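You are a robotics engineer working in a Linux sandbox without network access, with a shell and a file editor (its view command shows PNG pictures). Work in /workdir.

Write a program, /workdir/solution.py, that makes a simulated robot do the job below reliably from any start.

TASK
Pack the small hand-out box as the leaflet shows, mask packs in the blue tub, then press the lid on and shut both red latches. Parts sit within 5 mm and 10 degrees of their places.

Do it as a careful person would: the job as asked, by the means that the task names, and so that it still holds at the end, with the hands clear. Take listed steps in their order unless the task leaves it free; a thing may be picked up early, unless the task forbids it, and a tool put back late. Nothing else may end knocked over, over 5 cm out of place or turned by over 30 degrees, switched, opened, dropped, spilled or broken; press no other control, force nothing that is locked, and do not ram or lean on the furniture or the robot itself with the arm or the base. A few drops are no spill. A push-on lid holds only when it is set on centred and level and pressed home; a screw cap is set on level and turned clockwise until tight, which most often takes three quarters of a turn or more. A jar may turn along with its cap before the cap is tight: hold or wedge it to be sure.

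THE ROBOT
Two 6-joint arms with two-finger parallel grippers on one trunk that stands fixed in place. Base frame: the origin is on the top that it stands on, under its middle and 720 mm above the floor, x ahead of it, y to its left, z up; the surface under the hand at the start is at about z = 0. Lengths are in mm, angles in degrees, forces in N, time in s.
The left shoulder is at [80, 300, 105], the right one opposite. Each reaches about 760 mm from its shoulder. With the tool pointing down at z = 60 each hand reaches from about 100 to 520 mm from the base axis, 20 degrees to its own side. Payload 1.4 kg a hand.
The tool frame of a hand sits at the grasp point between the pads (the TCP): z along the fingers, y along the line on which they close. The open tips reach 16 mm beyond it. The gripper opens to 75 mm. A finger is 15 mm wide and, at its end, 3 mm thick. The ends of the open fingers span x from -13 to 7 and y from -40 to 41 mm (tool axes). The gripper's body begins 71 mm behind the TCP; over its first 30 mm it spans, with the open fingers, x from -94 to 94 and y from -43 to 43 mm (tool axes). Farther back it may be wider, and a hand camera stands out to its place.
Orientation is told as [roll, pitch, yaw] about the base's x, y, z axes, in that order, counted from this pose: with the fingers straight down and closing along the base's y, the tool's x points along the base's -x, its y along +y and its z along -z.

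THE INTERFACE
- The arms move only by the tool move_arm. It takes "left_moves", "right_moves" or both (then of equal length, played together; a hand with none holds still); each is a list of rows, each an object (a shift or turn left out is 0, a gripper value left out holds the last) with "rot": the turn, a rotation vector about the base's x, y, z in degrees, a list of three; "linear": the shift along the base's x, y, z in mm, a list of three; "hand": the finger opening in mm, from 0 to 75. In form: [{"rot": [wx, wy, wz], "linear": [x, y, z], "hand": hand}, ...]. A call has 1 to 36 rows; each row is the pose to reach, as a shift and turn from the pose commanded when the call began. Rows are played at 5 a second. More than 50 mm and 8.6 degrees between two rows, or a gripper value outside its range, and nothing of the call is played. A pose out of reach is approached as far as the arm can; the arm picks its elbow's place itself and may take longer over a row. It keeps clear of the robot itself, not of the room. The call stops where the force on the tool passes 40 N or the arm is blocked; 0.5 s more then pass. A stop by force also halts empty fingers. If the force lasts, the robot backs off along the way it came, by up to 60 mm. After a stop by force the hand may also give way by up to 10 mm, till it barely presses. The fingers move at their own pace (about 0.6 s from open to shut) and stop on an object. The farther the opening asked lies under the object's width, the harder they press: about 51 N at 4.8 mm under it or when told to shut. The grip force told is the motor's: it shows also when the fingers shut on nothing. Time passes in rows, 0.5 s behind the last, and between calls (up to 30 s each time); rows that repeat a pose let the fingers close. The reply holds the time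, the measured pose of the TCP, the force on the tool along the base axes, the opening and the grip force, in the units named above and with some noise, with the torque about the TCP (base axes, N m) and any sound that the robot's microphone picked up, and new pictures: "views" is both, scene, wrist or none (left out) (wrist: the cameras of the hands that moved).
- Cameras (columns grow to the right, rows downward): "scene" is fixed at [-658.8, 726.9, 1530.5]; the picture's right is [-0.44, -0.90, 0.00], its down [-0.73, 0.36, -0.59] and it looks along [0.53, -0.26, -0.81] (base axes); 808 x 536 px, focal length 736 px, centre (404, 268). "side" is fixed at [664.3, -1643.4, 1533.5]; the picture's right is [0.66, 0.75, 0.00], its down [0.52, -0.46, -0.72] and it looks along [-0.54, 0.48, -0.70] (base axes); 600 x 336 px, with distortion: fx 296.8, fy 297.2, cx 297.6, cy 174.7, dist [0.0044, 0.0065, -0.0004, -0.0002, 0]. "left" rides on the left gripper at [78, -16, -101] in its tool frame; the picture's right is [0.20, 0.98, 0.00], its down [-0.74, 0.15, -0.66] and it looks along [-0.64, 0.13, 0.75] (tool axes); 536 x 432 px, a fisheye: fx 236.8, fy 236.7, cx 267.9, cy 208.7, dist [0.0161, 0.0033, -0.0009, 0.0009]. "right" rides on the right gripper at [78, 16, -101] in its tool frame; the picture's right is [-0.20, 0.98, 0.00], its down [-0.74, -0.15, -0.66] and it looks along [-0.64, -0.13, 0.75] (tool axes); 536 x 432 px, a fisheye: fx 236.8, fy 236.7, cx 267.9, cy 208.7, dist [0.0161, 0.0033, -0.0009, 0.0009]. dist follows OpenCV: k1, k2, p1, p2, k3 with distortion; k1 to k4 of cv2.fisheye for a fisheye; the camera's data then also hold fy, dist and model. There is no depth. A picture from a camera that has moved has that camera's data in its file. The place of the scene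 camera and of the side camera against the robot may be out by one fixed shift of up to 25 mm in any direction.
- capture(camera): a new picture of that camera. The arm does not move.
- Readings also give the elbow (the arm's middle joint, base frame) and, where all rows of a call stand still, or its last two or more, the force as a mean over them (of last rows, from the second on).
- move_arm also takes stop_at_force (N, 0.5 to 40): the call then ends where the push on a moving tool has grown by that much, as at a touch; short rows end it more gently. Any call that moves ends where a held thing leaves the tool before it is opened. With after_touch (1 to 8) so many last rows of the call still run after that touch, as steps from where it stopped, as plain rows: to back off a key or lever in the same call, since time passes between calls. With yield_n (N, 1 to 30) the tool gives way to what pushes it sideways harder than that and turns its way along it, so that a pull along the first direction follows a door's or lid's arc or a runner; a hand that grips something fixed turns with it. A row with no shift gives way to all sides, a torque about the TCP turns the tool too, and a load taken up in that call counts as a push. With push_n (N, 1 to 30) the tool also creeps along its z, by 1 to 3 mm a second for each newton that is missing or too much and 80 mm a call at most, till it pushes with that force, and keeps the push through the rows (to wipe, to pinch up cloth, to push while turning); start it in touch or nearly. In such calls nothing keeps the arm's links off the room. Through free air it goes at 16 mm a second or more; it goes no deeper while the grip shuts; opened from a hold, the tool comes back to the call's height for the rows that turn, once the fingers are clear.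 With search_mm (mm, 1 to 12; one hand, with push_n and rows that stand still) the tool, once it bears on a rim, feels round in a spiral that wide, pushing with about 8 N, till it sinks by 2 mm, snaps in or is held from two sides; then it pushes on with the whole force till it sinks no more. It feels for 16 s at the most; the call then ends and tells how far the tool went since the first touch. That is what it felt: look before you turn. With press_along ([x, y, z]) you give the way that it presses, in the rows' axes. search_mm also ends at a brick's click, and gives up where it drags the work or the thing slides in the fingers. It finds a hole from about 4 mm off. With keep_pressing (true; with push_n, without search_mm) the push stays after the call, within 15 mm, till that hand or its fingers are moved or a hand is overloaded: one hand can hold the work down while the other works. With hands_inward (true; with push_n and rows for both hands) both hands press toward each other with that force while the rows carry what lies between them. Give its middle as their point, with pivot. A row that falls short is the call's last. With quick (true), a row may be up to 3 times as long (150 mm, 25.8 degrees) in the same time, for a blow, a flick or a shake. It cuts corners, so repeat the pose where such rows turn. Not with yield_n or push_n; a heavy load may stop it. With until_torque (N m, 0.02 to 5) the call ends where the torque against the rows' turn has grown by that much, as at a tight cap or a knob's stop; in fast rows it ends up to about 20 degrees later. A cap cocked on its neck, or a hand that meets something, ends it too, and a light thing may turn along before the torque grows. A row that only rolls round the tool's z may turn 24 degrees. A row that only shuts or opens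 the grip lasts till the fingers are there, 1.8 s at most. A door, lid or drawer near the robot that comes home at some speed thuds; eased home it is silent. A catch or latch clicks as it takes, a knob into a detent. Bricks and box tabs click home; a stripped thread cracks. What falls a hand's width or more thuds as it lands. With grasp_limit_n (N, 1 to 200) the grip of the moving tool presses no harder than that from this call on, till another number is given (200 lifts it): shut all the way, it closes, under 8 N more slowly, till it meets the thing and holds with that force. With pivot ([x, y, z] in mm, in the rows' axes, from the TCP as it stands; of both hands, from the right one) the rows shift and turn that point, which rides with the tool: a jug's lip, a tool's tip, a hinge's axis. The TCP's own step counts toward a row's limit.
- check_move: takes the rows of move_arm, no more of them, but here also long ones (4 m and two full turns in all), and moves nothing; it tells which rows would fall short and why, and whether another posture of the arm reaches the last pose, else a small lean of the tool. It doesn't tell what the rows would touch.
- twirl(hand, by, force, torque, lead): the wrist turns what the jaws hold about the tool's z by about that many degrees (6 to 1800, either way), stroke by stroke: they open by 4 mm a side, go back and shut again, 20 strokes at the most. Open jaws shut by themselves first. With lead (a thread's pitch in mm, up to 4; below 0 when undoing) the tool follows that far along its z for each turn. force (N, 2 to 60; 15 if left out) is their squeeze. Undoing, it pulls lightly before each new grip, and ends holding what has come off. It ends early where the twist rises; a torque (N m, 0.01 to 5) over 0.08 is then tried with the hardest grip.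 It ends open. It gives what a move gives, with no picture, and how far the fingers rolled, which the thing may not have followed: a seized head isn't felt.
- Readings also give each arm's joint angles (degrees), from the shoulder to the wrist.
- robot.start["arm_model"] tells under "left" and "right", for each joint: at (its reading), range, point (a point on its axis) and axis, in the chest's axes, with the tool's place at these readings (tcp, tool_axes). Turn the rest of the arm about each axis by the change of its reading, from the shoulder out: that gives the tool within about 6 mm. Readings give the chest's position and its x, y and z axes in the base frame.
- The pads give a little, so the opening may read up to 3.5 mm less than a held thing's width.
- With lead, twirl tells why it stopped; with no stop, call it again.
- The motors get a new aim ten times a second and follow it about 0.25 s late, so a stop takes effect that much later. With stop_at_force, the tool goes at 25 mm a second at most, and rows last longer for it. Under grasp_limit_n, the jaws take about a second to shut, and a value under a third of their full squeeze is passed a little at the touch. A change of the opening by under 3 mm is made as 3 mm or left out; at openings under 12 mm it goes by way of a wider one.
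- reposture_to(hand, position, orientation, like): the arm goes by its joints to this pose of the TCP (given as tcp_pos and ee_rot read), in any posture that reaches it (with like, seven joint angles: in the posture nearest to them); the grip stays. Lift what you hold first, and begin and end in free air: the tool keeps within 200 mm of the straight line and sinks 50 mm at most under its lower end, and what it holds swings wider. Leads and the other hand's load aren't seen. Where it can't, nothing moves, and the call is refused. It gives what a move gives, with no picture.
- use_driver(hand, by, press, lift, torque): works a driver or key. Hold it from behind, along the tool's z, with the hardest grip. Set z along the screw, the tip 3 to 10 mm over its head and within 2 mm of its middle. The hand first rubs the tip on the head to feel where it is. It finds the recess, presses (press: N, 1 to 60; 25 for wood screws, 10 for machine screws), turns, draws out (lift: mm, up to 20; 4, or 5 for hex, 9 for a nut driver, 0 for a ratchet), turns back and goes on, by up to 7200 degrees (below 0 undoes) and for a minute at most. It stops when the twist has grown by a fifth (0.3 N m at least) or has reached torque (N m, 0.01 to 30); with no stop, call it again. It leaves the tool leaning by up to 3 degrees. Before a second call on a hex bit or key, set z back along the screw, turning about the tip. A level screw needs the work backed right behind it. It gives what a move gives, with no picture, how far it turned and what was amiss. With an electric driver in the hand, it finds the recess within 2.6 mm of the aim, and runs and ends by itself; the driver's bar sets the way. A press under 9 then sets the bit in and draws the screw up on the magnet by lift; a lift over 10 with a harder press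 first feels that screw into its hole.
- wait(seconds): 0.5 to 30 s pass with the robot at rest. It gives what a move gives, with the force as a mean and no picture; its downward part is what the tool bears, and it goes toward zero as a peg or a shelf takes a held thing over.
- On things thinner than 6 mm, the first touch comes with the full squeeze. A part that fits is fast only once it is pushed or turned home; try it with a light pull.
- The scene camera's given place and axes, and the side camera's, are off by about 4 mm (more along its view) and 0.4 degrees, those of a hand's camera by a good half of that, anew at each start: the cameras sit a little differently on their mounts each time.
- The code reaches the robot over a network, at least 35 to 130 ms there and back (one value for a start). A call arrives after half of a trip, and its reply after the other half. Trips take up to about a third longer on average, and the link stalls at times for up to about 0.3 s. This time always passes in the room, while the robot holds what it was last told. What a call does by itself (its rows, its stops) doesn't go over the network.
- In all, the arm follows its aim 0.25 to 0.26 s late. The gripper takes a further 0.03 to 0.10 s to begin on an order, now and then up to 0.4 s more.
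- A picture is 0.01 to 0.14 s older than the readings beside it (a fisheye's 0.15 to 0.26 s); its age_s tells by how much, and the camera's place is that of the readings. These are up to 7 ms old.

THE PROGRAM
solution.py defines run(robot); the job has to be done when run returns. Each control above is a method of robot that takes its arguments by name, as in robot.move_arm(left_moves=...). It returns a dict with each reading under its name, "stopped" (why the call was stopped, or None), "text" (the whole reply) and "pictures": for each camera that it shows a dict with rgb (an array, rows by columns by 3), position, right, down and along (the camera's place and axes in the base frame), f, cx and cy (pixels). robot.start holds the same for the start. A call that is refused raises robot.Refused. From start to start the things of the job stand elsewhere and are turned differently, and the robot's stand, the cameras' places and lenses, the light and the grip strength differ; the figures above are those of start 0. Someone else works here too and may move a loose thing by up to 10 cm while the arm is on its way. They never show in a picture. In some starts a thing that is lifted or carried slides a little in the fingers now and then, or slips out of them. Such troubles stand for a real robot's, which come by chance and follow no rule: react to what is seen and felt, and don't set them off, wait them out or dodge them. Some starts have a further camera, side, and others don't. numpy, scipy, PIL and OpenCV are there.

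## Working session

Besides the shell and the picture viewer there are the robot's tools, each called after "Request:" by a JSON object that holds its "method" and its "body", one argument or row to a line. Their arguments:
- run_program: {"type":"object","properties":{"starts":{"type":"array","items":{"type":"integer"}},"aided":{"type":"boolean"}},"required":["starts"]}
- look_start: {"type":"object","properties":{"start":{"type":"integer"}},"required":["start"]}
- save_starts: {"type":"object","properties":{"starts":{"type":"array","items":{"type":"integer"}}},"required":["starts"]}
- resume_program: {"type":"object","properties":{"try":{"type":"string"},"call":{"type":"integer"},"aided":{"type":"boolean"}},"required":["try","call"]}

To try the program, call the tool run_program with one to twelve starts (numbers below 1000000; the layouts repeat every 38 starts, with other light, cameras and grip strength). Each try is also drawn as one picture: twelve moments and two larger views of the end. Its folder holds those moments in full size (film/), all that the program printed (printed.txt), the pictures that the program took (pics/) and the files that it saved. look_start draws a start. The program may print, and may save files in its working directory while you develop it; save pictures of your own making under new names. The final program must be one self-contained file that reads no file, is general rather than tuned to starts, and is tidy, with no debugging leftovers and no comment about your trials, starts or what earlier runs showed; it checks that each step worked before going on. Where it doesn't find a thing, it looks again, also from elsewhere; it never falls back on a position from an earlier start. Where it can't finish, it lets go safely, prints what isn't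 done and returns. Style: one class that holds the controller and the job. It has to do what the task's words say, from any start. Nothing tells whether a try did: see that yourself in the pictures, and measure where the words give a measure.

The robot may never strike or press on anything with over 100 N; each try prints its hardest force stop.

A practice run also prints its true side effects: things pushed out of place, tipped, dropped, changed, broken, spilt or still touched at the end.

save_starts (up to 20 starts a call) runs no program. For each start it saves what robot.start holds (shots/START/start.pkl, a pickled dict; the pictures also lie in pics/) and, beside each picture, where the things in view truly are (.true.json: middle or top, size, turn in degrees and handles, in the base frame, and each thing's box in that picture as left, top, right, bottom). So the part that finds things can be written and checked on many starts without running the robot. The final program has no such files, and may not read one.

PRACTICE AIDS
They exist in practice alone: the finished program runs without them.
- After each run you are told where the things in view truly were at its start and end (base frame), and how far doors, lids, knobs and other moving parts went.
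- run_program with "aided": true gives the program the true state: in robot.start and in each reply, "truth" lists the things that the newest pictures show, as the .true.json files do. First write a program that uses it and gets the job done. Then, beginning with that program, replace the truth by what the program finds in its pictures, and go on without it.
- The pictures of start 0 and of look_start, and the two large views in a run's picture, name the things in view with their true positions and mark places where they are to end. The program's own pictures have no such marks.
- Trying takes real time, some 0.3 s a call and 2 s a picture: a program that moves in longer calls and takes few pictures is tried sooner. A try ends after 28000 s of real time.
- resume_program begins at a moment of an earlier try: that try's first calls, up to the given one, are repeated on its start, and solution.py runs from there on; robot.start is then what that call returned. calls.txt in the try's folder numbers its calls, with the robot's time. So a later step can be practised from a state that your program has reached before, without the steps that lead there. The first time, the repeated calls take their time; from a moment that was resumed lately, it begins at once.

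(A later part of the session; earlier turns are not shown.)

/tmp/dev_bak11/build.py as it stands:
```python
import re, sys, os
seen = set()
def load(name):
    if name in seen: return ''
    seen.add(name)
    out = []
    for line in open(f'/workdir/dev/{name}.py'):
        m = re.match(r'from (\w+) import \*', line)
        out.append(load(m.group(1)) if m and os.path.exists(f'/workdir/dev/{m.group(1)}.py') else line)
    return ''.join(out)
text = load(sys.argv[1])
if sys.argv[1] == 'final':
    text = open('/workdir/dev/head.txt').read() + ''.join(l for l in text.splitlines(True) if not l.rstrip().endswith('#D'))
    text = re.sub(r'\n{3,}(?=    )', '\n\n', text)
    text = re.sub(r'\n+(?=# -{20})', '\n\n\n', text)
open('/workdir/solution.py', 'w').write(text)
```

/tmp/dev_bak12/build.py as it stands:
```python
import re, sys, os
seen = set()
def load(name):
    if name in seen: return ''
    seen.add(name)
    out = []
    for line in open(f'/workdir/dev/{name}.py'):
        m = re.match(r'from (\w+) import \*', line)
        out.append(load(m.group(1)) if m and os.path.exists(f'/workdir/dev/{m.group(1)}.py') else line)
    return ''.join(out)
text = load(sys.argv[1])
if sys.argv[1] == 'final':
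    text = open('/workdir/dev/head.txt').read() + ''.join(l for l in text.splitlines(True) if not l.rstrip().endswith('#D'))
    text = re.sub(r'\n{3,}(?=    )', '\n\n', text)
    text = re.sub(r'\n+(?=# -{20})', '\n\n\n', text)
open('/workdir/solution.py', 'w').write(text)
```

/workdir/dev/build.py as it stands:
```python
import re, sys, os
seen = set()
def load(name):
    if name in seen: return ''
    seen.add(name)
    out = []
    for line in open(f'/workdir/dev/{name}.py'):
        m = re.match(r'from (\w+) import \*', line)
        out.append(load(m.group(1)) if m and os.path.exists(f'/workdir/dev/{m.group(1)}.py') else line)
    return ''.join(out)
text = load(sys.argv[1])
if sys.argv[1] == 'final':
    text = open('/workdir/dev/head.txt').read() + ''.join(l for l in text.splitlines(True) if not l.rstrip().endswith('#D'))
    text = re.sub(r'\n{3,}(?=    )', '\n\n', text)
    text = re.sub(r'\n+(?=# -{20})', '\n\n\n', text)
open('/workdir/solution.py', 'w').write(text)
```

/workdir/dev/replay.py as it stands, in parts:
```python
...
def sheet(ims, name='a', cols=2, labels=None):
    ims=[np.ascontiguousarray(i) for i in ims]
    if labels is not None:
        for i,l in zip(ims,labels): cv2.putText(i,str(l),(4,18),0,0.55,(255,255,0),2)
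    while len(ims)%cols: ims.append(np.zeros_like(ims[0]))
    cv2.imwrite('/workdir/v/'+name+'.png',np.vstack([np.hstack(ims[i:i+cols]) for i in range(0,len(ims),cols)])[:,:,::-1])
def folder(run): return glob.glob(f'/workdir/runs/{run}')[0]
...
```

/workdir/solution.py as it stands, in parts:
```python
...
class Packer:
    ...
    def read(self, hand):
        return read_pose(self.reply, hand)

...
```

```bash
cd /workdir/runs; for r in 170 174 168 176; do echo "#### $r"; awk '/injected wipes/{f=1} f' 054_start$r/notes.txt | grep -v "TEXT\| look \| line " | head -14 | cut -c1-200; done; cd ../dev; cat > t93.py <<'E'
from replay import *
ims=[]
for r in sys.argv[1:]:
    f=sorted(glob.glob(folder(r)+'/look/f*.jpg'))[-1]
    im=cv2.imread(f)[:,:,::-1]; im=cv2.resize(im,(1500,im.shape[0]*1500//im.shape[1])); ims.append(im[:284])
sheet(ims,'a',1,sys.argv[1:])
E
python3 t93.py 054_start170 054_start174 054_start168 054_start176
```

```text
#### 170
148 SETBACK injected wipes 24
149 478 SLIPPED wipes [ 260.  -105.2  149.1] set()
149 478 SETBACK a wipes slipped out of the fingers 
153 492 spot wipes [(0.0, 0.9, 5887), (0.0, 0.9, 5792), (0.0, 0.04, -80), (0.0, 0.0, 269)] [250.8 -90.   33.2]
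159 517 spot close wipes 3 [(0.0, 0.78, 14499), (0.0, 0.77, 14578), (0.0, 0.0, -17), (0.0, 0.0, 5), (0.0, 0.78, 13566)]
159 517 rests [-4.  12.7  1.8] 83.7 False
159 FOUND wipes [250.8 -90.8  33.8] [-0.0, -0.99, 0.11] -2 []
163 535 SETBACK a wipes is out of reach 
167 548 SETBACK a wipes is out of reach 
171 560 SETBACK a wipes is out of reach 
175 573 SETBACK a wipes is out of reach 
179 586 SETBACK a wipes is out of reach 
183 598 SETBACK a wipes is out of reach 
187 611 SETBACK a wipes is out of reach 
#### 174
129 SETBACK injected wipes 14
130 434 SLIPPED wipes [280.2 -27.  151.3] set()
130 434 SETBACK a wipes slipped out of the fingers 
132 441 spot wipes [(0.0, 0.94, 3657), (0.0, 0.0, -68), (0.0, 0.0, -63), (0.0, 0.0, -27)] [282.5  -5.6  37. ]
136 460 spot close wipes 3 [(0.0, 0.83, 14270), (0.0, 0.83, 14275), (0.0, 0.0, 176), (0.0, 0.0, 179), (0.0, 0.84, 13164)]
136 460 rests [-1.8 21.1  2.5] 119.4 False
136 FOUND wipes [282.5  -5.   34.2] [0.01, -0.87, -0.49] 3 []
138 472 SETBACK a wipes is out of reach 
140 482 SETBACK a wipes is out of reach 
142 492 SETBACK a wipes is out of reach 
144 501 SETBACK a wipes is out of reach 
146 511 SETBACK a wipes is out of reach 
148 520 SETBACK a wipes is out of reach 
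150 530 SETBACK a wipes is out of reach 
#### 168
145 SETBACK injected wipes 15
146 491 SLIPPED wipes [241.   95.4 146.3] set()
146 491 SETBACK a wipes slipped out of the fingers 
149 504 spot wipes [(0.0, 0.82, 3861), (0.0, 0.81, 3877), (0.0, 0.05, 273), (0.0, 0.06, 241)] [234.2 104.2  47.9]
153 524 spot close wipes 3 [(0.0, 0.83, 11329), (0.0, 0.08, 251), (0.0, 0.04, 268), (0.0, 0.82, 11156), (0.0, 0.83, 10300)]
153 524 rests [-10.6  -3.5  15.9] 32.5 False
153 FOUND wipes [234.3 105.   47.7] [0.22, 0.49, 0.84] -106 []
153 524 ==== wipes left 17.0 lean 32 at [ 0.  0. 47.] [246.3  96.1] -> [33.3  0.   4. ] 
155 535    over [ 1.   0.   0.3 -0.3 -0.2 -0.1]
157 541    at [-0.3 -1.   0.9 -0.4 -0.1  0.2]
158 547 grip 36.7 28.5
163 563 spot wipes [(0.0, 0.82, 3628), (0.0, 0.82, 3640), (0.0, 0.0, 282), (0.0, 0.0, 31)] [234.8 103.3  47.7]
168 592 spot close wipes 3 [(0.0, 0.73, 11033), (0.0, 0.09, 248), (0.0, 0.03, 261), (0.0, 0.73, 10951), (0.0, 0.76, 8892)]
168 592 rests [-9.8 -5.1 15. ] 32.9 False
#### 176
127 SETBACK injected wipes 13
128 429 SLIPPED wipes [297.  -16.3 148.8] set()
128 429 SETBACK a wipes slipped out of the fingers 
130 437 spot wipes [(0.0, 0.0, 121), (0.0, 0.0, 175), (0.0, 0.0, 179), (0.0, 0.18, 998)] none
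132 447 spot wipes [(0.0, 0.18, 1425), (0.0, 0.0, 107), (0.0, 0.51, 1442), (0.0, 0.0, 173)] [305.9  39.4  32.6]
134 456 doubt [('wipes', 56)]
135 458 doubt [('wipes', 56)]
138 470 doubt [('wipes', 94)]
139 472 doubt [('wipes', 94)]
139 472 spot close wipes 3 [(0.0, 0.13, 141), (0.0, 0.2, 4975), (0.0, 0.09, 475), (0.0, 0.16, 443), (0.0, 0.32, 541)]
140 478 spot wipes [(0.0, 0.17, 1827), (0.0, 0.0, 112), (0.0, 0.0, 171), (0.0, 0.34, 1746)] none
141 486 doubt [('wipes', 52)]
142 488 doubt [('wipes', 52)]
142 488 spot wipes [(0.0, 0.86, 1980), (0.0, 0.86, 2079), (0.0, 0.0, 100)] [300.5  -7.6  45.5]
```

View /workdir/v/a.png

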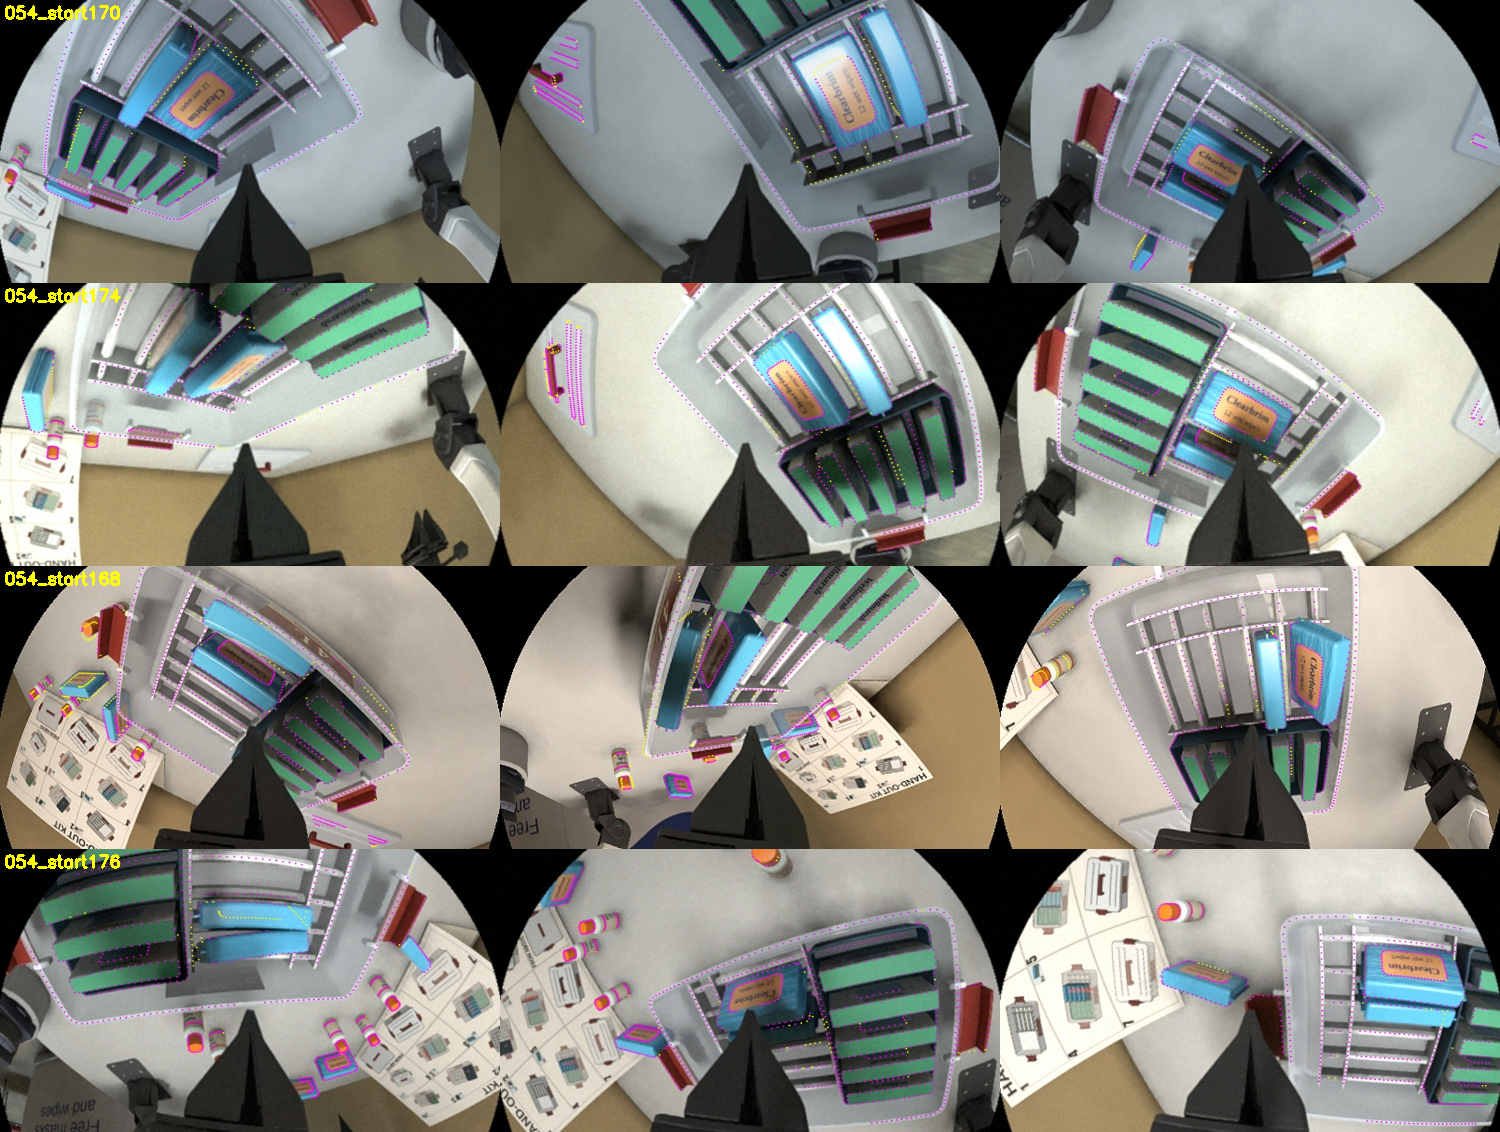

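```bash
cd /workdir/runs; for r in 168 176; do echo "#### $r"; awk '/injected wipes/{f=1} f' 054_start$r/notes.txt | grep -v "TEXT\| look \| line \|spot \|doubt\|FOUND" | sed -n 4,60p | cut -c1-170; done; sed -n 275,326p ../dev/plan.py
```

```text
#### 168
153 524 rests [-10.6  -3.5  15.9] 32.5 False
153 524 ==== wipes left 17.0 lean 32 at [ 0.  0. 47.] [246.3  96.1] -> [33.3  0.   4. ] 
155 535    over [ 1.   0.   0.3 -0.3 -0.2 -0.1]
157 541    at [-0.3 -1.   0.9 -0.4 -0.1  0.2]
158 547 grip 36.7 28.5
168 592 rests [-9.8 -5.1 15. ] 32.9 False
168 592 ==== wipes left 10.0 lean 32 at [ 0.  0. 47.] [248.1  93.9] -> [33.3  0.   4. ] 
170 601    over [ 1.  -0.4 -0.2 -0.  -0.1 -0.2]
172 607    at [ 0.3 -0.   1.2 -0.3 -0.4  0.1]
173 613 grip 36.5 30.2
183 658 rests [-10.4  -4.   16. ] 32.5 False
183 658 ==== wipes left 17.1 lean 32 at [ 0.  0. 47.] [256.7  89.9] -> [33.3  0.   4. ] 
185 670    over [ 0.3 -0.4  0.5 -0.  -0.5 -0.3]
187 676    at [ 0.  -1.   0.3 -0.5 -0.1  0.1]
188 681 grip 37.0 27.9
198 726 rests [-10.4  -5.   15.4] 32.9 False
198 726 ==== wipes left 9.2 lean 32 at [ 0.  0. 47.] [258.7  88. ] -> [33.3  0.   4. ] 
200 736    over [ 0.2 -0.8  1.1 -0.2 -0.1 -0.3]
202 741    at [-0.8 -0.5  0.6 -0.3  0.1  0.1]
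203 747 grip 37.5 29.3
213 789 rests [-10.8  -4.7  15.5] 32.8 False
213 789 ==== wipes left 16.8 lean 32 at [ 0.  0. 47.] [262.4  86.1] -> [33.3  0.   4. ] 
215 800    over [ 0.  -1.3 -0.1  0.2 -0.3 -0.4]
217 806    at [ 0.7 -0.5  1.5 -0.1  0.   0.1]
218 812 grip 37.0 27.8
227 850 rests [-10.5  -5.4  16.9] 32.7 False
227 850 ==== wipes left 17.2 lean 32 at [ 0.  0. 47.] [264.1  85.2] -> [33.3  0.   4. ] 
229 864    over [-0.8  0.7  0.6  0.1 -0.1 -0.2]
231 870    at [-0.3 -1.3  1.3 -0.5 -0.  -0.4]
232 876 grip 36.5 27.2
241 915 rests [-10.6  -5.6  17.7] 32.6 False
241 915 ==== wipes left 17.0 lean 32 at [ 0.  0. 47.] [264.6  84.6] -> [33.3  0.   4. ] 
243 929    over [-0.4  0.   0.5  0.1  0.1 -0.1]
245 934    at [ 0.5 -0.1  0.2 -0.2 -0.1 -0.2]
246 940 grip 37.0 27.4
255 980 rests [-10.4  -4.9  16.5] 32.6 False
#### 176
146 506 rests [ 0.1  9.  11.8] 33.0 False
146 506 ==== wipes right 15.7 lean -32 at [ 0.  0. 47.] [296.1 -22.5] -> [33.3 -0.   4. ] 
149 522    over [ 1.7 -1.   0.3  0.3 -0.2 -0.1]
151 527 stop stopped in row 10 (right hand): the force on the tool changed by as much as was asked [-1.4 -0.1 12.6  0.2  0.3 -0.2] [-3.7, -4.0, -1.2]
151 527    at [-1.4  0.1 12.7  0.2  0.3 -0.2]
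152 529 stop stopped in row 5 (right hand): the force on the tool changed by as much as was asked; [ 0.9  3.3 12.9  0.7  0.1 -0.1] [-3.1, -2.4, -1.5]
152 529    at [ 0.9  3.4 12.9  0.7  0.1 -0.2]
153 530 stop stopped in row 4 (right hand): the force on the tool changed by as much as was asked; [ 0.6  3.1 12.9  0.8 -0.1 -0. ] [-3.4, -4.6, -2.0]
153 530    at [ 0.6  3.2 12.8  0.7 -0.1 -0.1]
154 532 ==== wipes left 15.7 lean -32 at [ 0.  0. 47.] [295.7 -22.9] -> [33.3  0.   4. ] 
157 545    over [ 1.3 -0.3  0.4 -0.4 -0.1 -0. ]
159 551 stop stopped in row 11 (left hand): the force on the tool changed by as much as was asked; [-1.2  1.3 11.1  0.3  0.2  0.1] [-2.2, 2.7, 0.2]
159 551    at [-1.2  1.3 11.   0.3  0.2  0.1]
160 552 stop stopped in row 5 (left hand): the force on the tool changed by as much as was asked;  [-1.1  1.5 10.9  0.3  0.2  0.1] [-1.0, 1.2, 3.5]
160 552    at [-1.1  1.5 10.8  0.3  0.2  0.1]
161 554 stop stopped in row 5 (left hand): the force on the tool changed by as much as was asked;  [-1.   1.6 11.   0.2  0.1  0.1] [-2.9, 3.6, 1.1]
161 554    at [-1.   1.6 11.   0.2  0.1  0.1]
162 556 ==== wipes right 18.2 lean -32 at [17.  0. 47.] [295.3 -22.8] -> [33.3  0.   4. ] 
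165 569    over [-1.  -0.4 -3.2 -0.4  0.3  0.5]
167 574 stop stopped in row 11 (right hand): the force on the tool changed by as much as was asked [-2.6  0.2 12.7  1.3  0.5 -0.4] [-4.3, -4.1, -1.9]
167 574    at [-2.6  0.4 12.8  1.3  0.5 -0.5]
168 576 stop stopped in row 5 (right hand): the force on the tool changed by as much as was asked; [-2.8  0.9 12.8  1.   0.5 -0.2] [-4.0, -4.0, -1.8]
168 576    at [-2.7  1.1 12.9  1.   0.5 -0.3]
169 577 stop stopped in row 5 (right hand): the force on the tool changed by as much as was asked; [-2.1  2.5 12.6  0.2 -0.   0.2] [-3.8, -5.0, -2.4]
169 577    at [-2.   2.6 12.6  0.2 -0.   0.1]
170 580 ==== wipes left 18.2 lean -32 at [-17.   0.  47.] [295.7 -22.8] -> [33.3  0.   4. ] 
173 592    over [ 0.1 -0.5 -2.2  0.1  0.  -0.1]
175 598 stop stopped in row 11 (left hand): the force on the tool changed by as much as was asked; [-2.1  2.2  8.1 -0.2 -0.2  0.2] [-1.3, 2.2, 1.2]
175 598    at [-2.1  2.2  8.3 -0.3 -0.2  0.2]
176 600 stop stopped in row 4 (left hand): the force on the tool changed by as much as was asked;  [-2.1  2.3  8.  -0.2 -0.2  0.2] [-1.3, 1.9, 2.4]
176 600    at [-2.1  2.3  8.2 -0.3 -0.2  0.2]
177 601 stop stopped in row 6 (left hand): the force on the tool changed by as much as was asked;  [-2.6  2.   7.8 -0.  -0.   0.1] [0.8, -0.8, 5.3]
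177 601    at [-2.6  1.9  7.9 -0.  -0.   0.1]
178 603 ==== wipes right 20.2 lean -32 at [ 0.  0. 47.] [294.7 -23. ] -> [33.3  0.   4. ] 
181 616    over [ 0.7 -0.6  0.8  1.5 -1.7  0. ]
184 623 stop stopped in row 10 (right hand): the force on the tool changed by as much as was asked [-2.7  0.  13.4  0.4  1.  -0.3] [-3.4, -4.9, -1.2]
184 623    at [-2.7  0.2 13.6  0.4  1.  -0.3]
185 625 stop stopped in row 5 (right hand): the force on the tool changed by as much as was asked; [-2.   2.2 12.2  0.7  0.6 -0.1] [-4.0, -5.0, -1.0]
185 625    at [-2.   2.3 12.2  0.7  0.6 -0.1]
186 626 stop stopped in row 4 (right hand): the force on the tool changed by as much as was asked; [-1.8  1.5 12.1  0.6  0.2  0. ] [-3.6, -3.9, -1.2]
186 626    at [-1.8  1.6 12.1  0.6  0.2 -0. ]
187 628 ==== wipes left 20.1 lean -32 at [ 0.  0. 47.] [295.6 -22.9] -> [33.3  0.   4. ] 
190 642    over [ 1.2 -0.1 -1.1 -0.1 -0.2 -0. ]
192 647 stop stopped in row 11 (left hand): the force on the tool changed by as much as was asked; [-1.8  1.3  9.9 -0.2 -0.1  0.1] [-3.1, 3.2, -1.1]
192 647    at [-1.9  1.3 10.  -0.2 -0.1  0.1]
193 649 stop stopped in row 5 (left hand): the force on the tool changed by as much as was asked;  [-1.5  1.4  9.9 -0.2 -0.1  0.2] [-3.3, 4.1, -0.4]
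193 649    at [-1.5  1.4 10.  -0.2 -0.1  0.2]
194 651 stop stopped in row 5 (left hand): the force on the tool changed by as much as was asked;  [-1.4  1.4  9.8 -0.1  0.1  0.2] [1.2, -1.9, 3.5]
194 651    at [-1.4  1.4  9.9 -0.1  0.1  0.2]
195 653 ==== wipes right 20.2 lean -32 at [ 0.  0. 47.] [295.2 -22.7] -> [33.3  0.   4. ] 
198 665    over [-0.5  1.4 -0.7  0.2  0.   0.2]
200 671 stop stopped in row 10 (right hand): the force on the tool changed by as much as was asked [-2.3 -1.3 12.4  0.2  0.2  0.1] [-3.3, -3.2, -2.3]
200 671    at [-2.3 -1.1 12.4  0.2  0.2  0.1]
201 672 stop stopped in row 5 (right hand): the force on the tool changed by as much as was asked; [-2.7 -0.8 12.1  0.3  0.3  0.1] [-2.7, -4.7, -1.0]
201 672    at [-2.7 -0.6 12.1  0.3  0.3  0.1]
202 674 stop stopped in row 5 (right hand): the force on the tool changed by as much as was asked; [-3.  -0.8 12.2  0.3  0.1  0.2] [2.2, 1.0, 4.7]
202 674    at [-3.  -0.7 12.2  0.3  0.1  0.2]
            found.append((fault + 6 * k, way))
            if fault < 6:
                break
        return up + list(min(found, key=lambda f: f[0])[1]) + down

    def visit_costs(self, hand, Ts, room, width, straight):
        """What it costs to come down to each of the tool poses; infinite where the arm can't."""
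        shape, Ts = Ts.shape[:-2], Ts.reshape(-1, 4, 4)
        q = self.readings(hand, Ts)
        slack = np.minimum(margin(q), margin(self.readings(hand, raised(Ts, straight))))
        cost, points = np.full(len(Ts), np.inf), hand_points(width)
        at_mast = (q[:, 0] > 79) & (q[:, 1] > -15)
        possible = np.flatnonzero((slack > 2.5) & (np.abs(q[:, 0]) < 112) & ~at_mast)
        for k in np.array_split(possible, 1 + len(possible) // 1000) if len(possible) else []:
            clear = room.clearance(Ts[k], points)
            cost[k] = np.where(clear > 1.2, 6 / clear.clip(1) + 4 / (slack[k] - 1) + (np.maximum(55 - q[k, 2], 0) / 20) ** 2
                               + (q[k, 5] / 130) ** 4 + self.trespass(Ts[k], points) / 15 + shoulder_depth(hand, Ts[k], points) / 3, np.inf)
        return cost.reshape(shape)

    def can_visit(self, hand, load, Ts):
        """Whether the arm reaches the tool poses with the hand clear of all but its load."""
        Ts = np.array(Ts)
        clear = Room(self.standing()).clearance(Ts, hand_points(load.grip.thickness))
        return margin(self.readings(hand, Ts)).min() > 0 and clear.min() > -1

    def viewpoints(self, at):
        """A hand, and three poses from which its camera has a free view of a point, from near by and from different sides."""
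        found = []
        for hand, Ts in STATIONS.items():
            eyes = Ts @ self.mount[hand]
            rays = at - eyes[:, :3, 3]
            right, down, along = np.einsum('nij,ni->jn', eyes[:, :3, :3], rays)
            aside, below = np.degrees(np.arctan2((right, down), along))
            hidden = np.any([behind(at, eyes[:, :3, 3], T, solids, 0).any(1) for solids, T in self.standing() + [SHOULDERS]], 0)
            cost = (self.visit_costs(hand, Ts, Room([LAYER]), 0, 0) + 8 * ramp(-SIDE[hand] * Ts[:, 1, 3], 40, 160) + 5 * hidden
                    + (norm(rays) / 170) ** 2 + (aside / 28) ** 2 + ((below + 24) / 14) ** 2)
            total, views = 0, []
            for _ in range(3):
                k = np.argmin(cost)
                total, views = total + cost[k], views + [Ts[k]]
                cost = cost + 8 * ramp(unit(rays) @ unit(rays[k]), 0.72, 0.95)
            found.append((total, hand, views))
        return min(found, key=lambda f: f[0])[1:]

    def in_box(self, thing):
        box = self.kit()[0]
        return thing is not box and np.all(np.abs(apply(inv(box.T), thing.middle()))[:2] < box.bounds[1, :2])

    def opening(self, thing, grip, lean):
        """How wide the fingers go to take a thing; less wide in the crowded box."""
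        return grip.opening(lean, RELEASE + 0.5 if self.in_box(thing) and thing.middle()[2] < 55 else OPEN)
```

```bash
cd /workdir/dev; echo '{"minutes":45}' > conf.json; python3 build.py final; cat final.py; wc ../solution.py; cat > t94.py <<'E'
import ast,re,collections
src=open('/workdir/solution.py').read(); tree=ast.parse(src)
names=collections.Counter()
for n in ast.walk(tree):
    if isinstance(n,ast.Name) and isinstance(n.ctx,ast.Load): names[n.id]+=1
    if isinstance(n,ast.Attribute) and isinstance(n.ctx,ast.Load): names[n.attr]+=1
for n in ast.walk(tree):
    if isinstance(n,(ast.FunctionDef,ast.ClassDef)) and not names[n.name] and n.name not in('run','__init__'): print('unused def',n.name)
    if isinstance(n,ast.Attribute) and isinstance(n.ctx,ast.Store) and not names[n.attr]: print('unused attr',n.attr,n.lineno)
    if isinstance(n,(ast.Import,ast.ImportFrom)):
        for a in n.names:
            if not names[(a.asname or a.name).split('.')[0]]: print('unused import',a.name)
for n in tree.body:
    if isinstance(n,ast.Assign):
        for t in ast.walk(n):
            if isinstance(t,ast.Name) and isinstance(t.ctx,ast.Store) and not names[t.id] and t.id!='_': print('unused global',t.id)
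for f in ast.walk(tree):
    if isinstance(f,ast.FunctionDef):
        loads={n.id for n in ast.walk(f) if isinstance(n,ast.Name) and isinstance(n.ctx,ast.Load)}
        for n in ast.walk(f):
            if isinstance(n,ast.Name) and isinstance(n.ctx,ast.Store) and n.id not in loads and n.id!='_': print('unused local',f.name,n.id,n.lineno)
        for a in f.args.args:
            if a.arg not in loads and a.arg!='self': print('unused arg',f.name,a.arg)
print(max(len(l) for l in src.splitlines()))
E
python3 t94.py; grep -n "#D\|conf\|open(\|note(\|pickle" ../solution.py; sed -n 1,330p ../solution.py
```

```text
from job import *


def run(robot):
    Packer(robot).run()
  2477  16646 127029 ../solution.py
unused def wrap
146
"""Packs the hand-out box: the tub, the mask packs, the wipes and the bottles; then the lid and its two latches.

The hand cameras keep one estimate of where the things are and of how the arms differ from their readings. Each step
is chosen from that estimate and checked by grip width, sound or a new picture. What is missing is looked for.
Lengths are in mm, angles in degrees, forces in N.
"""
import re
from collections import Counter

import cv2
import numpy as np
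from scipy.spatial import ConvexHull
from scipy.spatial.transform import Rotation


# ---------------------------------------------------------------- poses (mm, degrees)

DOWN = np.diag([-1.0, 1.0, -1.0])
UP = np.array([0.0, 0.0, 1.0])


def rx(a):
    c, s = np.cos(np.radians(a)), np.sin(np.radians(a))
    return np.array([[1, 0, 0], [0, c, -s], [0, s, c]])


def ry(a):
    c, s = np.cos(np.radians(a)), np.sin(np.radians(a))
    return np.array([[c, 0, s], [0, 1, 0], [-s, 0, c]])


def rz(a):
    c, s = np.cos(np.radians(a)), np.sin(np.radians(a))
    return np.array([[c, -s, 0], [s, c, 0], [0, 0, 1]])


def rotv(v):
    return cv2.Rodrigues(np.radians(np.asarray(v, float)))[0]


def vec(R):
    return np.degrees(Rotation.from_matrix(R).as_rotvec())


def pose(p=(0, 0, 0), R=None):
    T = np.eye(4)
    T[:3, 3] = p
    if R is not None:
        T[:3, :3] = R
    return T


def flat(x, y, yaw, z=0.0):
    return pose((x, y, z), rz(yaw))


def inv(T):
    return pose(-T[:3, :3].T @ T[:3, 3], T[:3, :3].T)


def apply(T, P):
    return np.asarray(P, float) @ T[:3, :3].T + T[:3, 3]


def carried(Ts, points):
    """Where the points are at each of many poses."""
    return np.swapaxes(Ts[:, :3, :3] @ points[:, :3].T, 1, 2) + Ts[:, None, :3, 3]


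def nudge(T, d):
    """T shifted by d[:3] and turned about its own origin by d[3:], along the outer axes."""
    return pose(T[:3, 3] + d[:3], rotv(d[3:]) @ T[:3, :3])


def gap(A, B):
    """The nudge that takes B to A."""
    return np.r_[A[:3, 3] - B[:3, 3], vec(A[:3, :3] @ B[:3, :3].T)]


def raised(T, dz):
    return pose(UP * dz) @ T


def heading(T):
    return np.degrees(np.arctan2(T[1, 0], T[0, 0]))


def wrap(a, period=360.0):
    return (a + period / 2) % period - period / 2


def norm(v):
    return np.linalg.norm(v, axis=-1)


def unit(v):
    return v / (norm(v)[..., None] + 1e-9)


# ---------------------------------------------------------------- the arms

SIDE = {'left': 1.0, 'right': -1.0}
LOW = np.array([-148.0, -88, 28, -88, 2, -118])
HIGH = np.array([173.0, 118, 175, 88, 178, 118])
UPPER, FORE, WRIST, HAND, CRANK = 264.0, (245.0, 60.0), 74.0, 166.3, 44.0


def shoulder(hand):
    return np.array([60.0, 300 * SIDE[hand], 105.0])


def chain(hand, q):
    """Joint points, joint axes and the tool's pose at the joint angles q."""
    s = SIDE[hand]
    R1 = rz(-s * q[0])
    R2, R3, R4 = R1 @ ry(q[1]), R1 @ ry(q[1] + q[2] - 90), R1 @ ry(q[1] + q[2] + q[3] - 180)
    R5 = R4 @ rx(s * (q[4] - 90))
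    R = R5 @ rz(s * q[5]) @ DOWN
    p1 = shoulder(hand)
    p2 = p1 + R1[:, 0] * 20
    p3 = p2 + R2[:, 2] * UPPER
    p4 = p3 + R3[:, 0] * FORE[0] + R3[:, 2] * FORE[1]
    p5 = p4 - R4[:, 2] * WRIST
    axes = [-s * UP, R1[:, 1], R1[:, 1], R1[:, 1], s * R4[:, 0], s * R5[:, 2]]
    return np.array([p1, p2, p3, p4, p5, p5]), np.array(axes), pose(p5 + R[:, 2] * HAND + R[:, 0] * CRANK, R)


def fk(hand, q):
    return chain(hand, q)[2]


def ik(hand, T):
    """Joint angles for one or many tool poses, elbow up. Beyond the arm's length the elbow comes out straight."""
    s, R = SIDE[hand], T[..., :3, :3]
    x, y, z = np.moveaxis(T[..., :3, 3] - R[..., 2] * HAND - R[..., 0] * CRANK - shoulder(hand), -1, 0)
    yaw, M = np.arctan2(y, x), R * np.diag(DOWN)
    ahead = np.cos(yaw) * M[..., 0, 2] + np.sin(yaw) * M[..., 1, 2]
    across = np.cos(yaw)[..., None] * M[..., 1, :] - np.sin(yaw)[..., None] * M[..., 0, :]
    pitch = np.arctan2(ahead, M[..., 2, 2])
    r, z = np.hypot(x, y) - 20 + WRIST * np.sin(pitch), z + WRIST * np.cos(pitch)
    d, f = np.hypot(r, z), np.hypot(*FORE)
    lean = np.arctan2(r, z) - np.arccos(np.clip((UPPER ** 2 + d * d - f * f) / (2 * UPPER * d), -1, 1))
    fore = np.arctan2(FORE[1], FORE[0]) - np.arctan2(z - UPPER * np.cos(lean), r - UPPER * np.sin(lean))
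    roll, turn = np.arcsin(np.clip(-across[..., 2], -1, 1)), np.arctan2(across[..., 0], across[..., 1])
    return np.degrees(np.stack([-s * yaw, lean, fore - lean, pitch - fore, s * roll, s * turn], -1)) + (0, 0, 90, 90, 90, 0)


def margin(q):
    """Degrees left to the nearest end of a joint's range."""
    return np.minimum(q - LOW, HIGH - q).min(-1)


def polar(hand, out, r, z, pitch=0.0, turn=0.0):
    """A tool pose told from an arm's foot: bearing and turn count outward, pitch counts inward."""
    s = SIDE[hand]
    R = rz(s * out)
    return pose(shoulder(hand) * (1, 1, 0) + R[:, 0] * r + UP * z, R @ ry(pitch) @ rz(s * turn) @ DOWN)


def read_pose(reply, hand):
    R = Rotation.from_euler('xyz', reply[hand + '_ee_rot'], degrees=True).as_matrix()
    return pose(reply[hand + '_tcp_pos'], R @ DOWN)


def other(hand):
    return 'left' if hand == 'right' else 'right'


# ---------------------------------------------------------------- shapes

GREY, GREEN, BLUE, ORANGE, RED, DARK, LIGHT = range(7)


def rounded(l, w, r, z, n=4):
    a = np.radians(np.linspace(0, 90, n))
    q = np.c_[l - r + r * np.cos(a), w - r + r * np.sin(a)]
    q = np.vstack([q, q[::-1] * (-1, 1), -q, q[::-1] * (1, -1)])
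    return np.c_[q, np.full(len(q), float(z))]


def ring(r, z):
    return rounded(r, r, r, z, 6)


def slab(x0, x1, y0, y1, z0, z1):
    return np.array([[x0, y0, z0], [x1, y1, z1]], float)


def corners(b):
    return np.array([[x, y, z] for x in b[:, 0] for y in b[:, 1] for z in b[:, 2]])


def pebble(b, r):
    """Points on a block whose edges are rounded."""
    ways = unit(np.indices((2, 2, 2)).reshape(3, -1).T[1:] * 1.0)
    return np.vstack([c + np.sign(c - b.mean(0)) * (ways - 1) * r for c in corners(b)])


# A mark is a colour, a half width, points and, for print on a side, the axes along which that side faces outward.

def outline(colour, *points, facing=None):
    """A convex body that is seen as a patch of one colour."""
    return colour, 0.0, np.vstack(points).astype(float), facing


def line(half, *points, colour=GREY, facing=None):
    """A bright strip along a polyline."""
    return colour, half, np.vstack(points).astype(float), facing


# The lid's height on the box, a latch's hinge as told from the lid, and the latch's plate, lip and tab.
SEAT = 70.2
HINGE = pose((163, 0, -17))
LATCH = [slab(-1.5, 27.7, -35, 35, -1.5, 1.5), slab(25.2, 27.7, -33.3, 33.3, 0, 17.8), slab(24.9, 27.4, -21.6, 21.6, -11.2, 0)]
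OPEN_LATCH = np.array([[x, s * y, z] for x, y, z in ((158, 33.8, 59), (184.5, 33.8, 51.7), (190, 29.6, 68.3)) for s in (1, -1)])
# The slots of a row, and the ribs between them.
SLOTS, RIBS = np.arange(-2, 3) * 34.0, np.arange(-2.5, 3) * 34.0
# What the cameras see of each kind, in its own frame.
MARKS = {
    'box': [line(2.3, rounded(146.7, 105, 13.8, 73.9), (146.7, 91.2, 73.9)),
            *[line(1.5, (x, -92, 28.2), (x, 92, 28.2)) for x in (-20.6, 87.2, 119.3)],
            *[line(3.5, (-12, y, 19.8), (78, y, 19.8)) for y in RIBS],
            *[line(2.5, (95, y, 23.3), (111, y, 23.3)) for y in RIBS],
            *[outline(RED, OPEN_LATCH * (s, 1, 1)) for s in (1, -1)]],
    'tub': [outline(DARK, rounded(55.5, 94.5, 6, 41.9), rounded(52.9, 92.4, 6, 0)),
            *[line(4, (-40, y, 18), (40, y, 18)) for y in RIBS]],
    'mask': [outline(GREEN, rounded(49.6, 8.5, 0.1, 56, 2)),
             *[outline(BLUE, corners(slab(-22.7, 22.7, y, y, 20.2, 41.9)), facing=(0, 1, 0)) for y in (-9, 9)],
             *[outline(GREEN, corners(slab(-48.6, 48.6, y, y, 1.8, 14.5)), facing=(0, 1, 0)) for y in (-9, 9)]],
    'wipes': [outline(BLUE, *[rounded(45.7 - i, 10 - i, 4.5 - i, z, 3) for i, z in ((4, 0), (0, 4), (0, 53.5), (4, 57.5))]),
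              *[outline(ORANGE, rounded(30.2, 16.7, 6, y, 3)[:, [0, 2, 1]] + (0, 0, 28.6), facing=(0, 1, 0)) for y in (-10.5, 10.5)]],
    'bottle': [outline(ORANGE, ring(8.7, 50.5), ring(8.7, 65.4)),
               *[line(1.8, ring(13.1, z), (13.1, 0, z), colour=ORANGE, facing=(1, 1, 0)) for z in (9.9, 34)]],
    'lid': [outline(RED, pebble(slab(-60.5, 60.5, -8.7, 8.7, 26.3, 36), 2.3)),
            *[outline(RED, pebble(slab(s * 49.8, s * 59.9, -8.4, 8.4, 8.2, 29.3), 1)) for s in (1, -1)],
            *[outline(LIGHT, corners(slab(-121.8, 121.8, y - 7.6, y + 7.6, 8, 8))) for y in (-76.6, -40.8, 40.8, 76.6)]],
    'fingers': [(DARK, -1.0, np.array([(5.1, -18.9, -42), (3.5, -6.3, -9), (4.3, -1.9, 16),
                                       (4.3, 1.9, 16), (3.5, 6.3, -9), (5.1, 18.9, -42)]), None)],
}
# The blocks that each kind is made of: those that hide what is behind them, and those that are seen through.
SOLIDS = {
    'box': [slab(-22, -19, -97, 97, 0, 28), slab(85.7, 88.7, -97, 97, 0, 28), slab(117.8, 120.8, -97, 97, 0, 28),
            *[slab(-20, 120, y - 3.5, y + 3.5, 0, 22) for y in RIBS], slab(157, 191, -35, 35, 51, 70), slab(-191, -157, -35, 35, 51, 70),
            *[slab(-149, 149, y, y + 5, 69, 74) for y in (-107, 102)], *[slab(x, x + 5, -107, 107, 69, 74) for x in (-149, 144)]],
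    'tub': [slab(-56, -52, -95, 95, 0, 44), slab(52, 56, -95, 95, 0, 44), slab(-56, 56, -95, -91, 0, 44), slab(-56, 56, 91, 95, 0, 44),
            *[slab(-53, 53, y - 4.5, y + 4.5, 0, 19) for y in RIBS]],
    'mask': [slab(-50, 50, -9, 9, 0, 56)],
    'wipes': [slab(-44.5, 44.5, -10.5, 10.5, 0, 56), slab(-50, 50, -0.7, 0.7, 0, 56)],
    'bottle': [slab(-12, 12, -12, 12, 0, 45), slab(-8.5, 8.5, -8.5, 8.5, 45, 66)],
    'lid': [slab(-59, 59, -7.5, 7.5, 27, 35), slab(-59, -51, -7.5, 7.5, 8, 27), slab(51, 59, -7.5, 7.5, 8, 27)],
    'fingers': [slab(0, 0, 0, 0, 0, 0)],
}
CLEAR_SOLIDS = {
    'box': [slab(-150, -141, -107, 107, 0, 75), slab(141, 150, -107, 107, 0, 75),
            slab(-150, 150, -107, -99, 0, 75), slab(-150, 150, 99, 107, 0, 75)],
    'lid': [slab(-153, 153, -111, 111, 0, 7)],
}
BOUNDS = {kind: np.array([np.min(SOLIDS[kind] + CLEAR_SOLIDS.get(kind, []), (0, 1)), np.max(SOLIDS[kind] + CLEAR_SOLIDS.get(kind, []), (0, 1))])
          for kind in SOLIDS}
BOUNDS['box'] = slab(-150, 150, -107, 107, 0, 75)
MIDDLE = {kind: bounds.mean(0) for kind, bounds in BOUNDS.items()}
# A finger's sections: place along the tool, back edge, thickness.
FINGER = ((16.5, -10, 2.8), (-9, -31, 7), (-38, -65, 18), (-54, -94, 24))


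def finger(width, side, part):
    """Corners of one of the three convex pieces of a finger, in tool axes."""
    return np.array([[x, side * (width / 2 + y), z] for z, back, thick in FINGER[part:part + 2]
                     for x in (7.5, back) for y in (0, thick)])


def limbs(hand, tool):
    """The parts of an arm with its tool at a pose, each as a pose and blocks."""
    q = ik(hand, tool)
    points, R = chain(hand, q)[0], rz(-SIDE[hand] * q[0])
    return [(pose(points[1], R @ ry(q[1])), [slab(-45, 45, -50, 50, -45, 305)]),
            (pose(points[2], R @ ry(q[1] + q[2] - 90)), [slab(-40, 285, -45, 45, -20, 100)]),
            (tool, [slab(-32, 10, -38, 38, -20, 2), slab(-70, 10, -50, 50, -60, -20),
                    slab(-100, 100, -50, 50, -130, -60), slab(-95, 5, -50, 50, -260, -130)])]


# ---------------------------------------------------------------- pictures

ROWS = 304
# How a colour stands out, told from a pixel's tones: red, green, blue and grey, each against its surroundings.
CONTRASTS = {GREY: lambda R, G, B, Y: Y, DARK: lambda R, G, B, Y: -Y, LIGHT: lambda R, G, B, Y: 3 * Y,
             BLUE: lambda R, G, B, Y: B - R, ORANGE: lambda R, G, B, Y: R - B, RED: lambda R, G, B, Y: R - G,
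             GREEN: lambda R, G, B, Y: G - R - 2 * np.maximum(B - G, 0)}
# The brightness at which a pixel begins to count for a thing of each colour, and at which it counts in full.
SHADES = {GREEN: (0.15, 0.3), BLUE: (0.4, 0.6), DARK: (0.65, 0.45), ORANGE: (0.25, 0.45), RED: (-1, 0)}


def hull(V, eye):
    """Those of the points V that make their outline as seen from eye, in order."""
    d = unit(V.mean(0) - eye)
    u = unit(np.cross(d, (0.31, 0.52, 0.8)))
    Q = (V - eye) @ np.column_stack([u, np.cross(d, u), d])
    order = cv2.convexHull((1000 * Q[:, :2] / np.maximum(Q[:, 2:], 1)).astype(np.float32), returnPoints=False).ravel()
    return np.r_[order, order[0]]


def spread(V, order, step):
    """Evenly spaced places along a polyline: the two ends of each one's segment and its share of it."""
    a, b = order[:-1], order[1:]
    length = norm(V[b] - V[a])
    run = np.r_[0, np.cumsum(length)]
    n = max(1, int(run[-1] / step))
    s = (np.arange(n) + 0.5) * run[-1] / n
    k = np.searchsorted(run, s) - 1
    return a[k], b[k], ((s - run[k]) / length[k])[:, None]


def sample(image, uv):
    uv = uv.astype(np.float32)
    if uv.ndim == 2:
        return sample(image, uv[:, None])[:, 0]
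    return cv2.remap(image, uv[..., 0], uv[..., 1], cv2.INTER_LINEAR, borderMode=cv2.BORDER_CONSTANT)


def behind(eye, P, T, blocks, spare):
    """For each point and each of the blocks at T: whether the block hides it, with so much to spare."""
    start = apply(inv(T), eye)
    ray = apply(inv(T), P) - start + 1e-6
    ends = (np.array(blocks)[None] - start) / ray[:, None, None]
    enter, leave = ends.min(2).max(2), ends.max(2).min(2)
    return (enter < leave) & (enter > 0) & (enter < (1 - spare / norm(ray))[:, None])


def ramp(x, low, high):
    return np.clip((x - low) / (high - low), 0, 1)
```

```bash
cd /workdir/dev; grep -n "def wrap" -A3 core.py; grep -n "wrap(" *.py | grep -v "^t[0-9]" | head -20; cat build.py
```

```text
81:def wrap(a, period=360.0):
82-    return (a + period / 2) % period - period / 2
83-
84-
a.py:18:        print(s,best[1].round(),round(best[2]),'r',round(norm(d)),'off radial',round(wrap(best[2]-np.degrees(np.arctan2(d[1],d[0])),180)),end=' | ')
core.py:81:def wrap(a, period=360.0):
devrun.py:77:            Bt = flat(*box[0]['centre'][:2], heading(B) + wrap(box[0]['yaw'] - heading(B), 180))
devrun.py:81:            self.write('      ERR', held.kind, (mid - apply(inv(Bt), t['centre'])).round(1), round(wrap(heading(B @ T) - t['yaw'], 180), 1), 'tilt', round(np.degrees(np.arccos(min(1, T[2, 2])))), t['tilt'], 'box', gap(B, Bt)[[0, 1, 5]].round(1), 'eye', unit(apply(inv(B), shot.T[:3, 3]) - mid).round(1))
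geo.py:29:def wrap(a, period=360.0):
import re, sys, os
seen = set()
def load(name):
    if name in seen: return ''
    seen.add(name)
    out = []
    for line in open(f'/workdir/dev/{name}.py'):
        m = re.match(r'from (\w+) import \*', line)
        out.append(load(m.group(1)) if m and os.path.exists(f'/workdir/dev/{m.group(1)}.py') else line)
    return ''.join(out)
text = load(sys.argv[1])
if sys.argv[1] == 'final':
    text = open('/workdir/dev/head.txt').read() + ''.join(l for l in text.splitlines(True) if not l.rstrip().endswith('#D'))
    text = re.sub(r'\n{3,}(?=    )', '\n\n', text)
    text = re.sub(r'\n+(?=# -{20})', '\n\n\n', text)
open('/workdir/solution.py', 'w').write(text)
```

```bash
cd /workdir/dev; sed -i 's/^def wrap(a, period=360.0):$/def wrap(a, period=360.0):  #D/; s/^    return (a + period \/ 2) % period - period \/ 2$/    return (a + period \/ 2) % period - period \/ 2  #D/' core.py; sed -n 76,90p core.py; python3 build.py final; python3 t94.py; grep -n "wrap" ../solution.py; python3 - <<'E'
import re
t=open('/workdir/solution.py').read()
print(len(t.splitlines()), re.findall(r'\n{4,}',t).__len__())
E
sed -n 85,110p ../solution.py
```

```text
def heading(T):
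    return np.degrees(np.arctan2(T[1, 0], T[0, 0]))


def wrap(a, period=360.0):  #D
    return (a + period / 2) % period - period / 2  #D


def norm(v):
    return np.linalg.norm(v, axis=-1)


def unit(v):
    return v / (norm(v)[..., None] + 1e-9)
146
2475 1
    return np.degrees(np.arctan2(T[1, 0], T[0, 0]))




def norm(v):
    return np.linalg.norm(v, axis=-1)


def unit(v):
    return v / (norm(v)[..., None] + 1e-9)


# ---------------------------------------------------------------- the arms

SIDE = {'left': 1.0, 'right': -1.0}
LOW = np.array([-148.0, -88, 28, -88, 2, -118])
HIGH = np.array([173.0, 118, 175, 88, 178, 118])
UPPER, FORE, WRIST, HAND, CRANK = 264.0, (245.0, 60.0), 74.0, 166.3, 44.0


def shoulder(hand):
    return np.array([60.0, 300 * SIDE[hand], 105.0])


def chain(hand, q):
```

```bash
cd /workdir/dev; sed -i "s|    text = re.sub(r'\\\\n+(?=# -{20})', '\\\\n\\\\n\\\\n', text)|&\n    text = re.sub(r'\\\\n{4,}', '\\\\n\\\\n\\\\n', text)|" build.py; tail -6 build.py; python3 build.py final; python3 t94.py; sed -n 83,92p ../solution.py; wc -l ../solution.py; cp ../solution.py /tmp/final_v1.py; python3 -m pyflakes ../solution.py 2>&1 | head
```

```text
if sys.argv[1] == 'final':
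    text = open('/workdir/dev/head.txt').read() + ''.join(l for l in text.splitlines(True) if not l.rstrip().endswith('#D'))
    text = re.sub(r'\n{3,}(?=    )', '\n\n', text)
    text = re.sub(r'\n+(?=# -{20})', '\n\n\n', text)
    text = re.sub(r'\n{4,}', '\n\n\n', text)
open('/workdir/solution.py', 'w').write(text)
146

def heading(T):
    return np.degrees(np.arctan2(T[1, 0], T[0, 0]))


def norm(v):
    return np.linalg.norm(v, axis=-1)


def unit(v):
2473 ../solution.py
python3.13: No module named pyflakes
```

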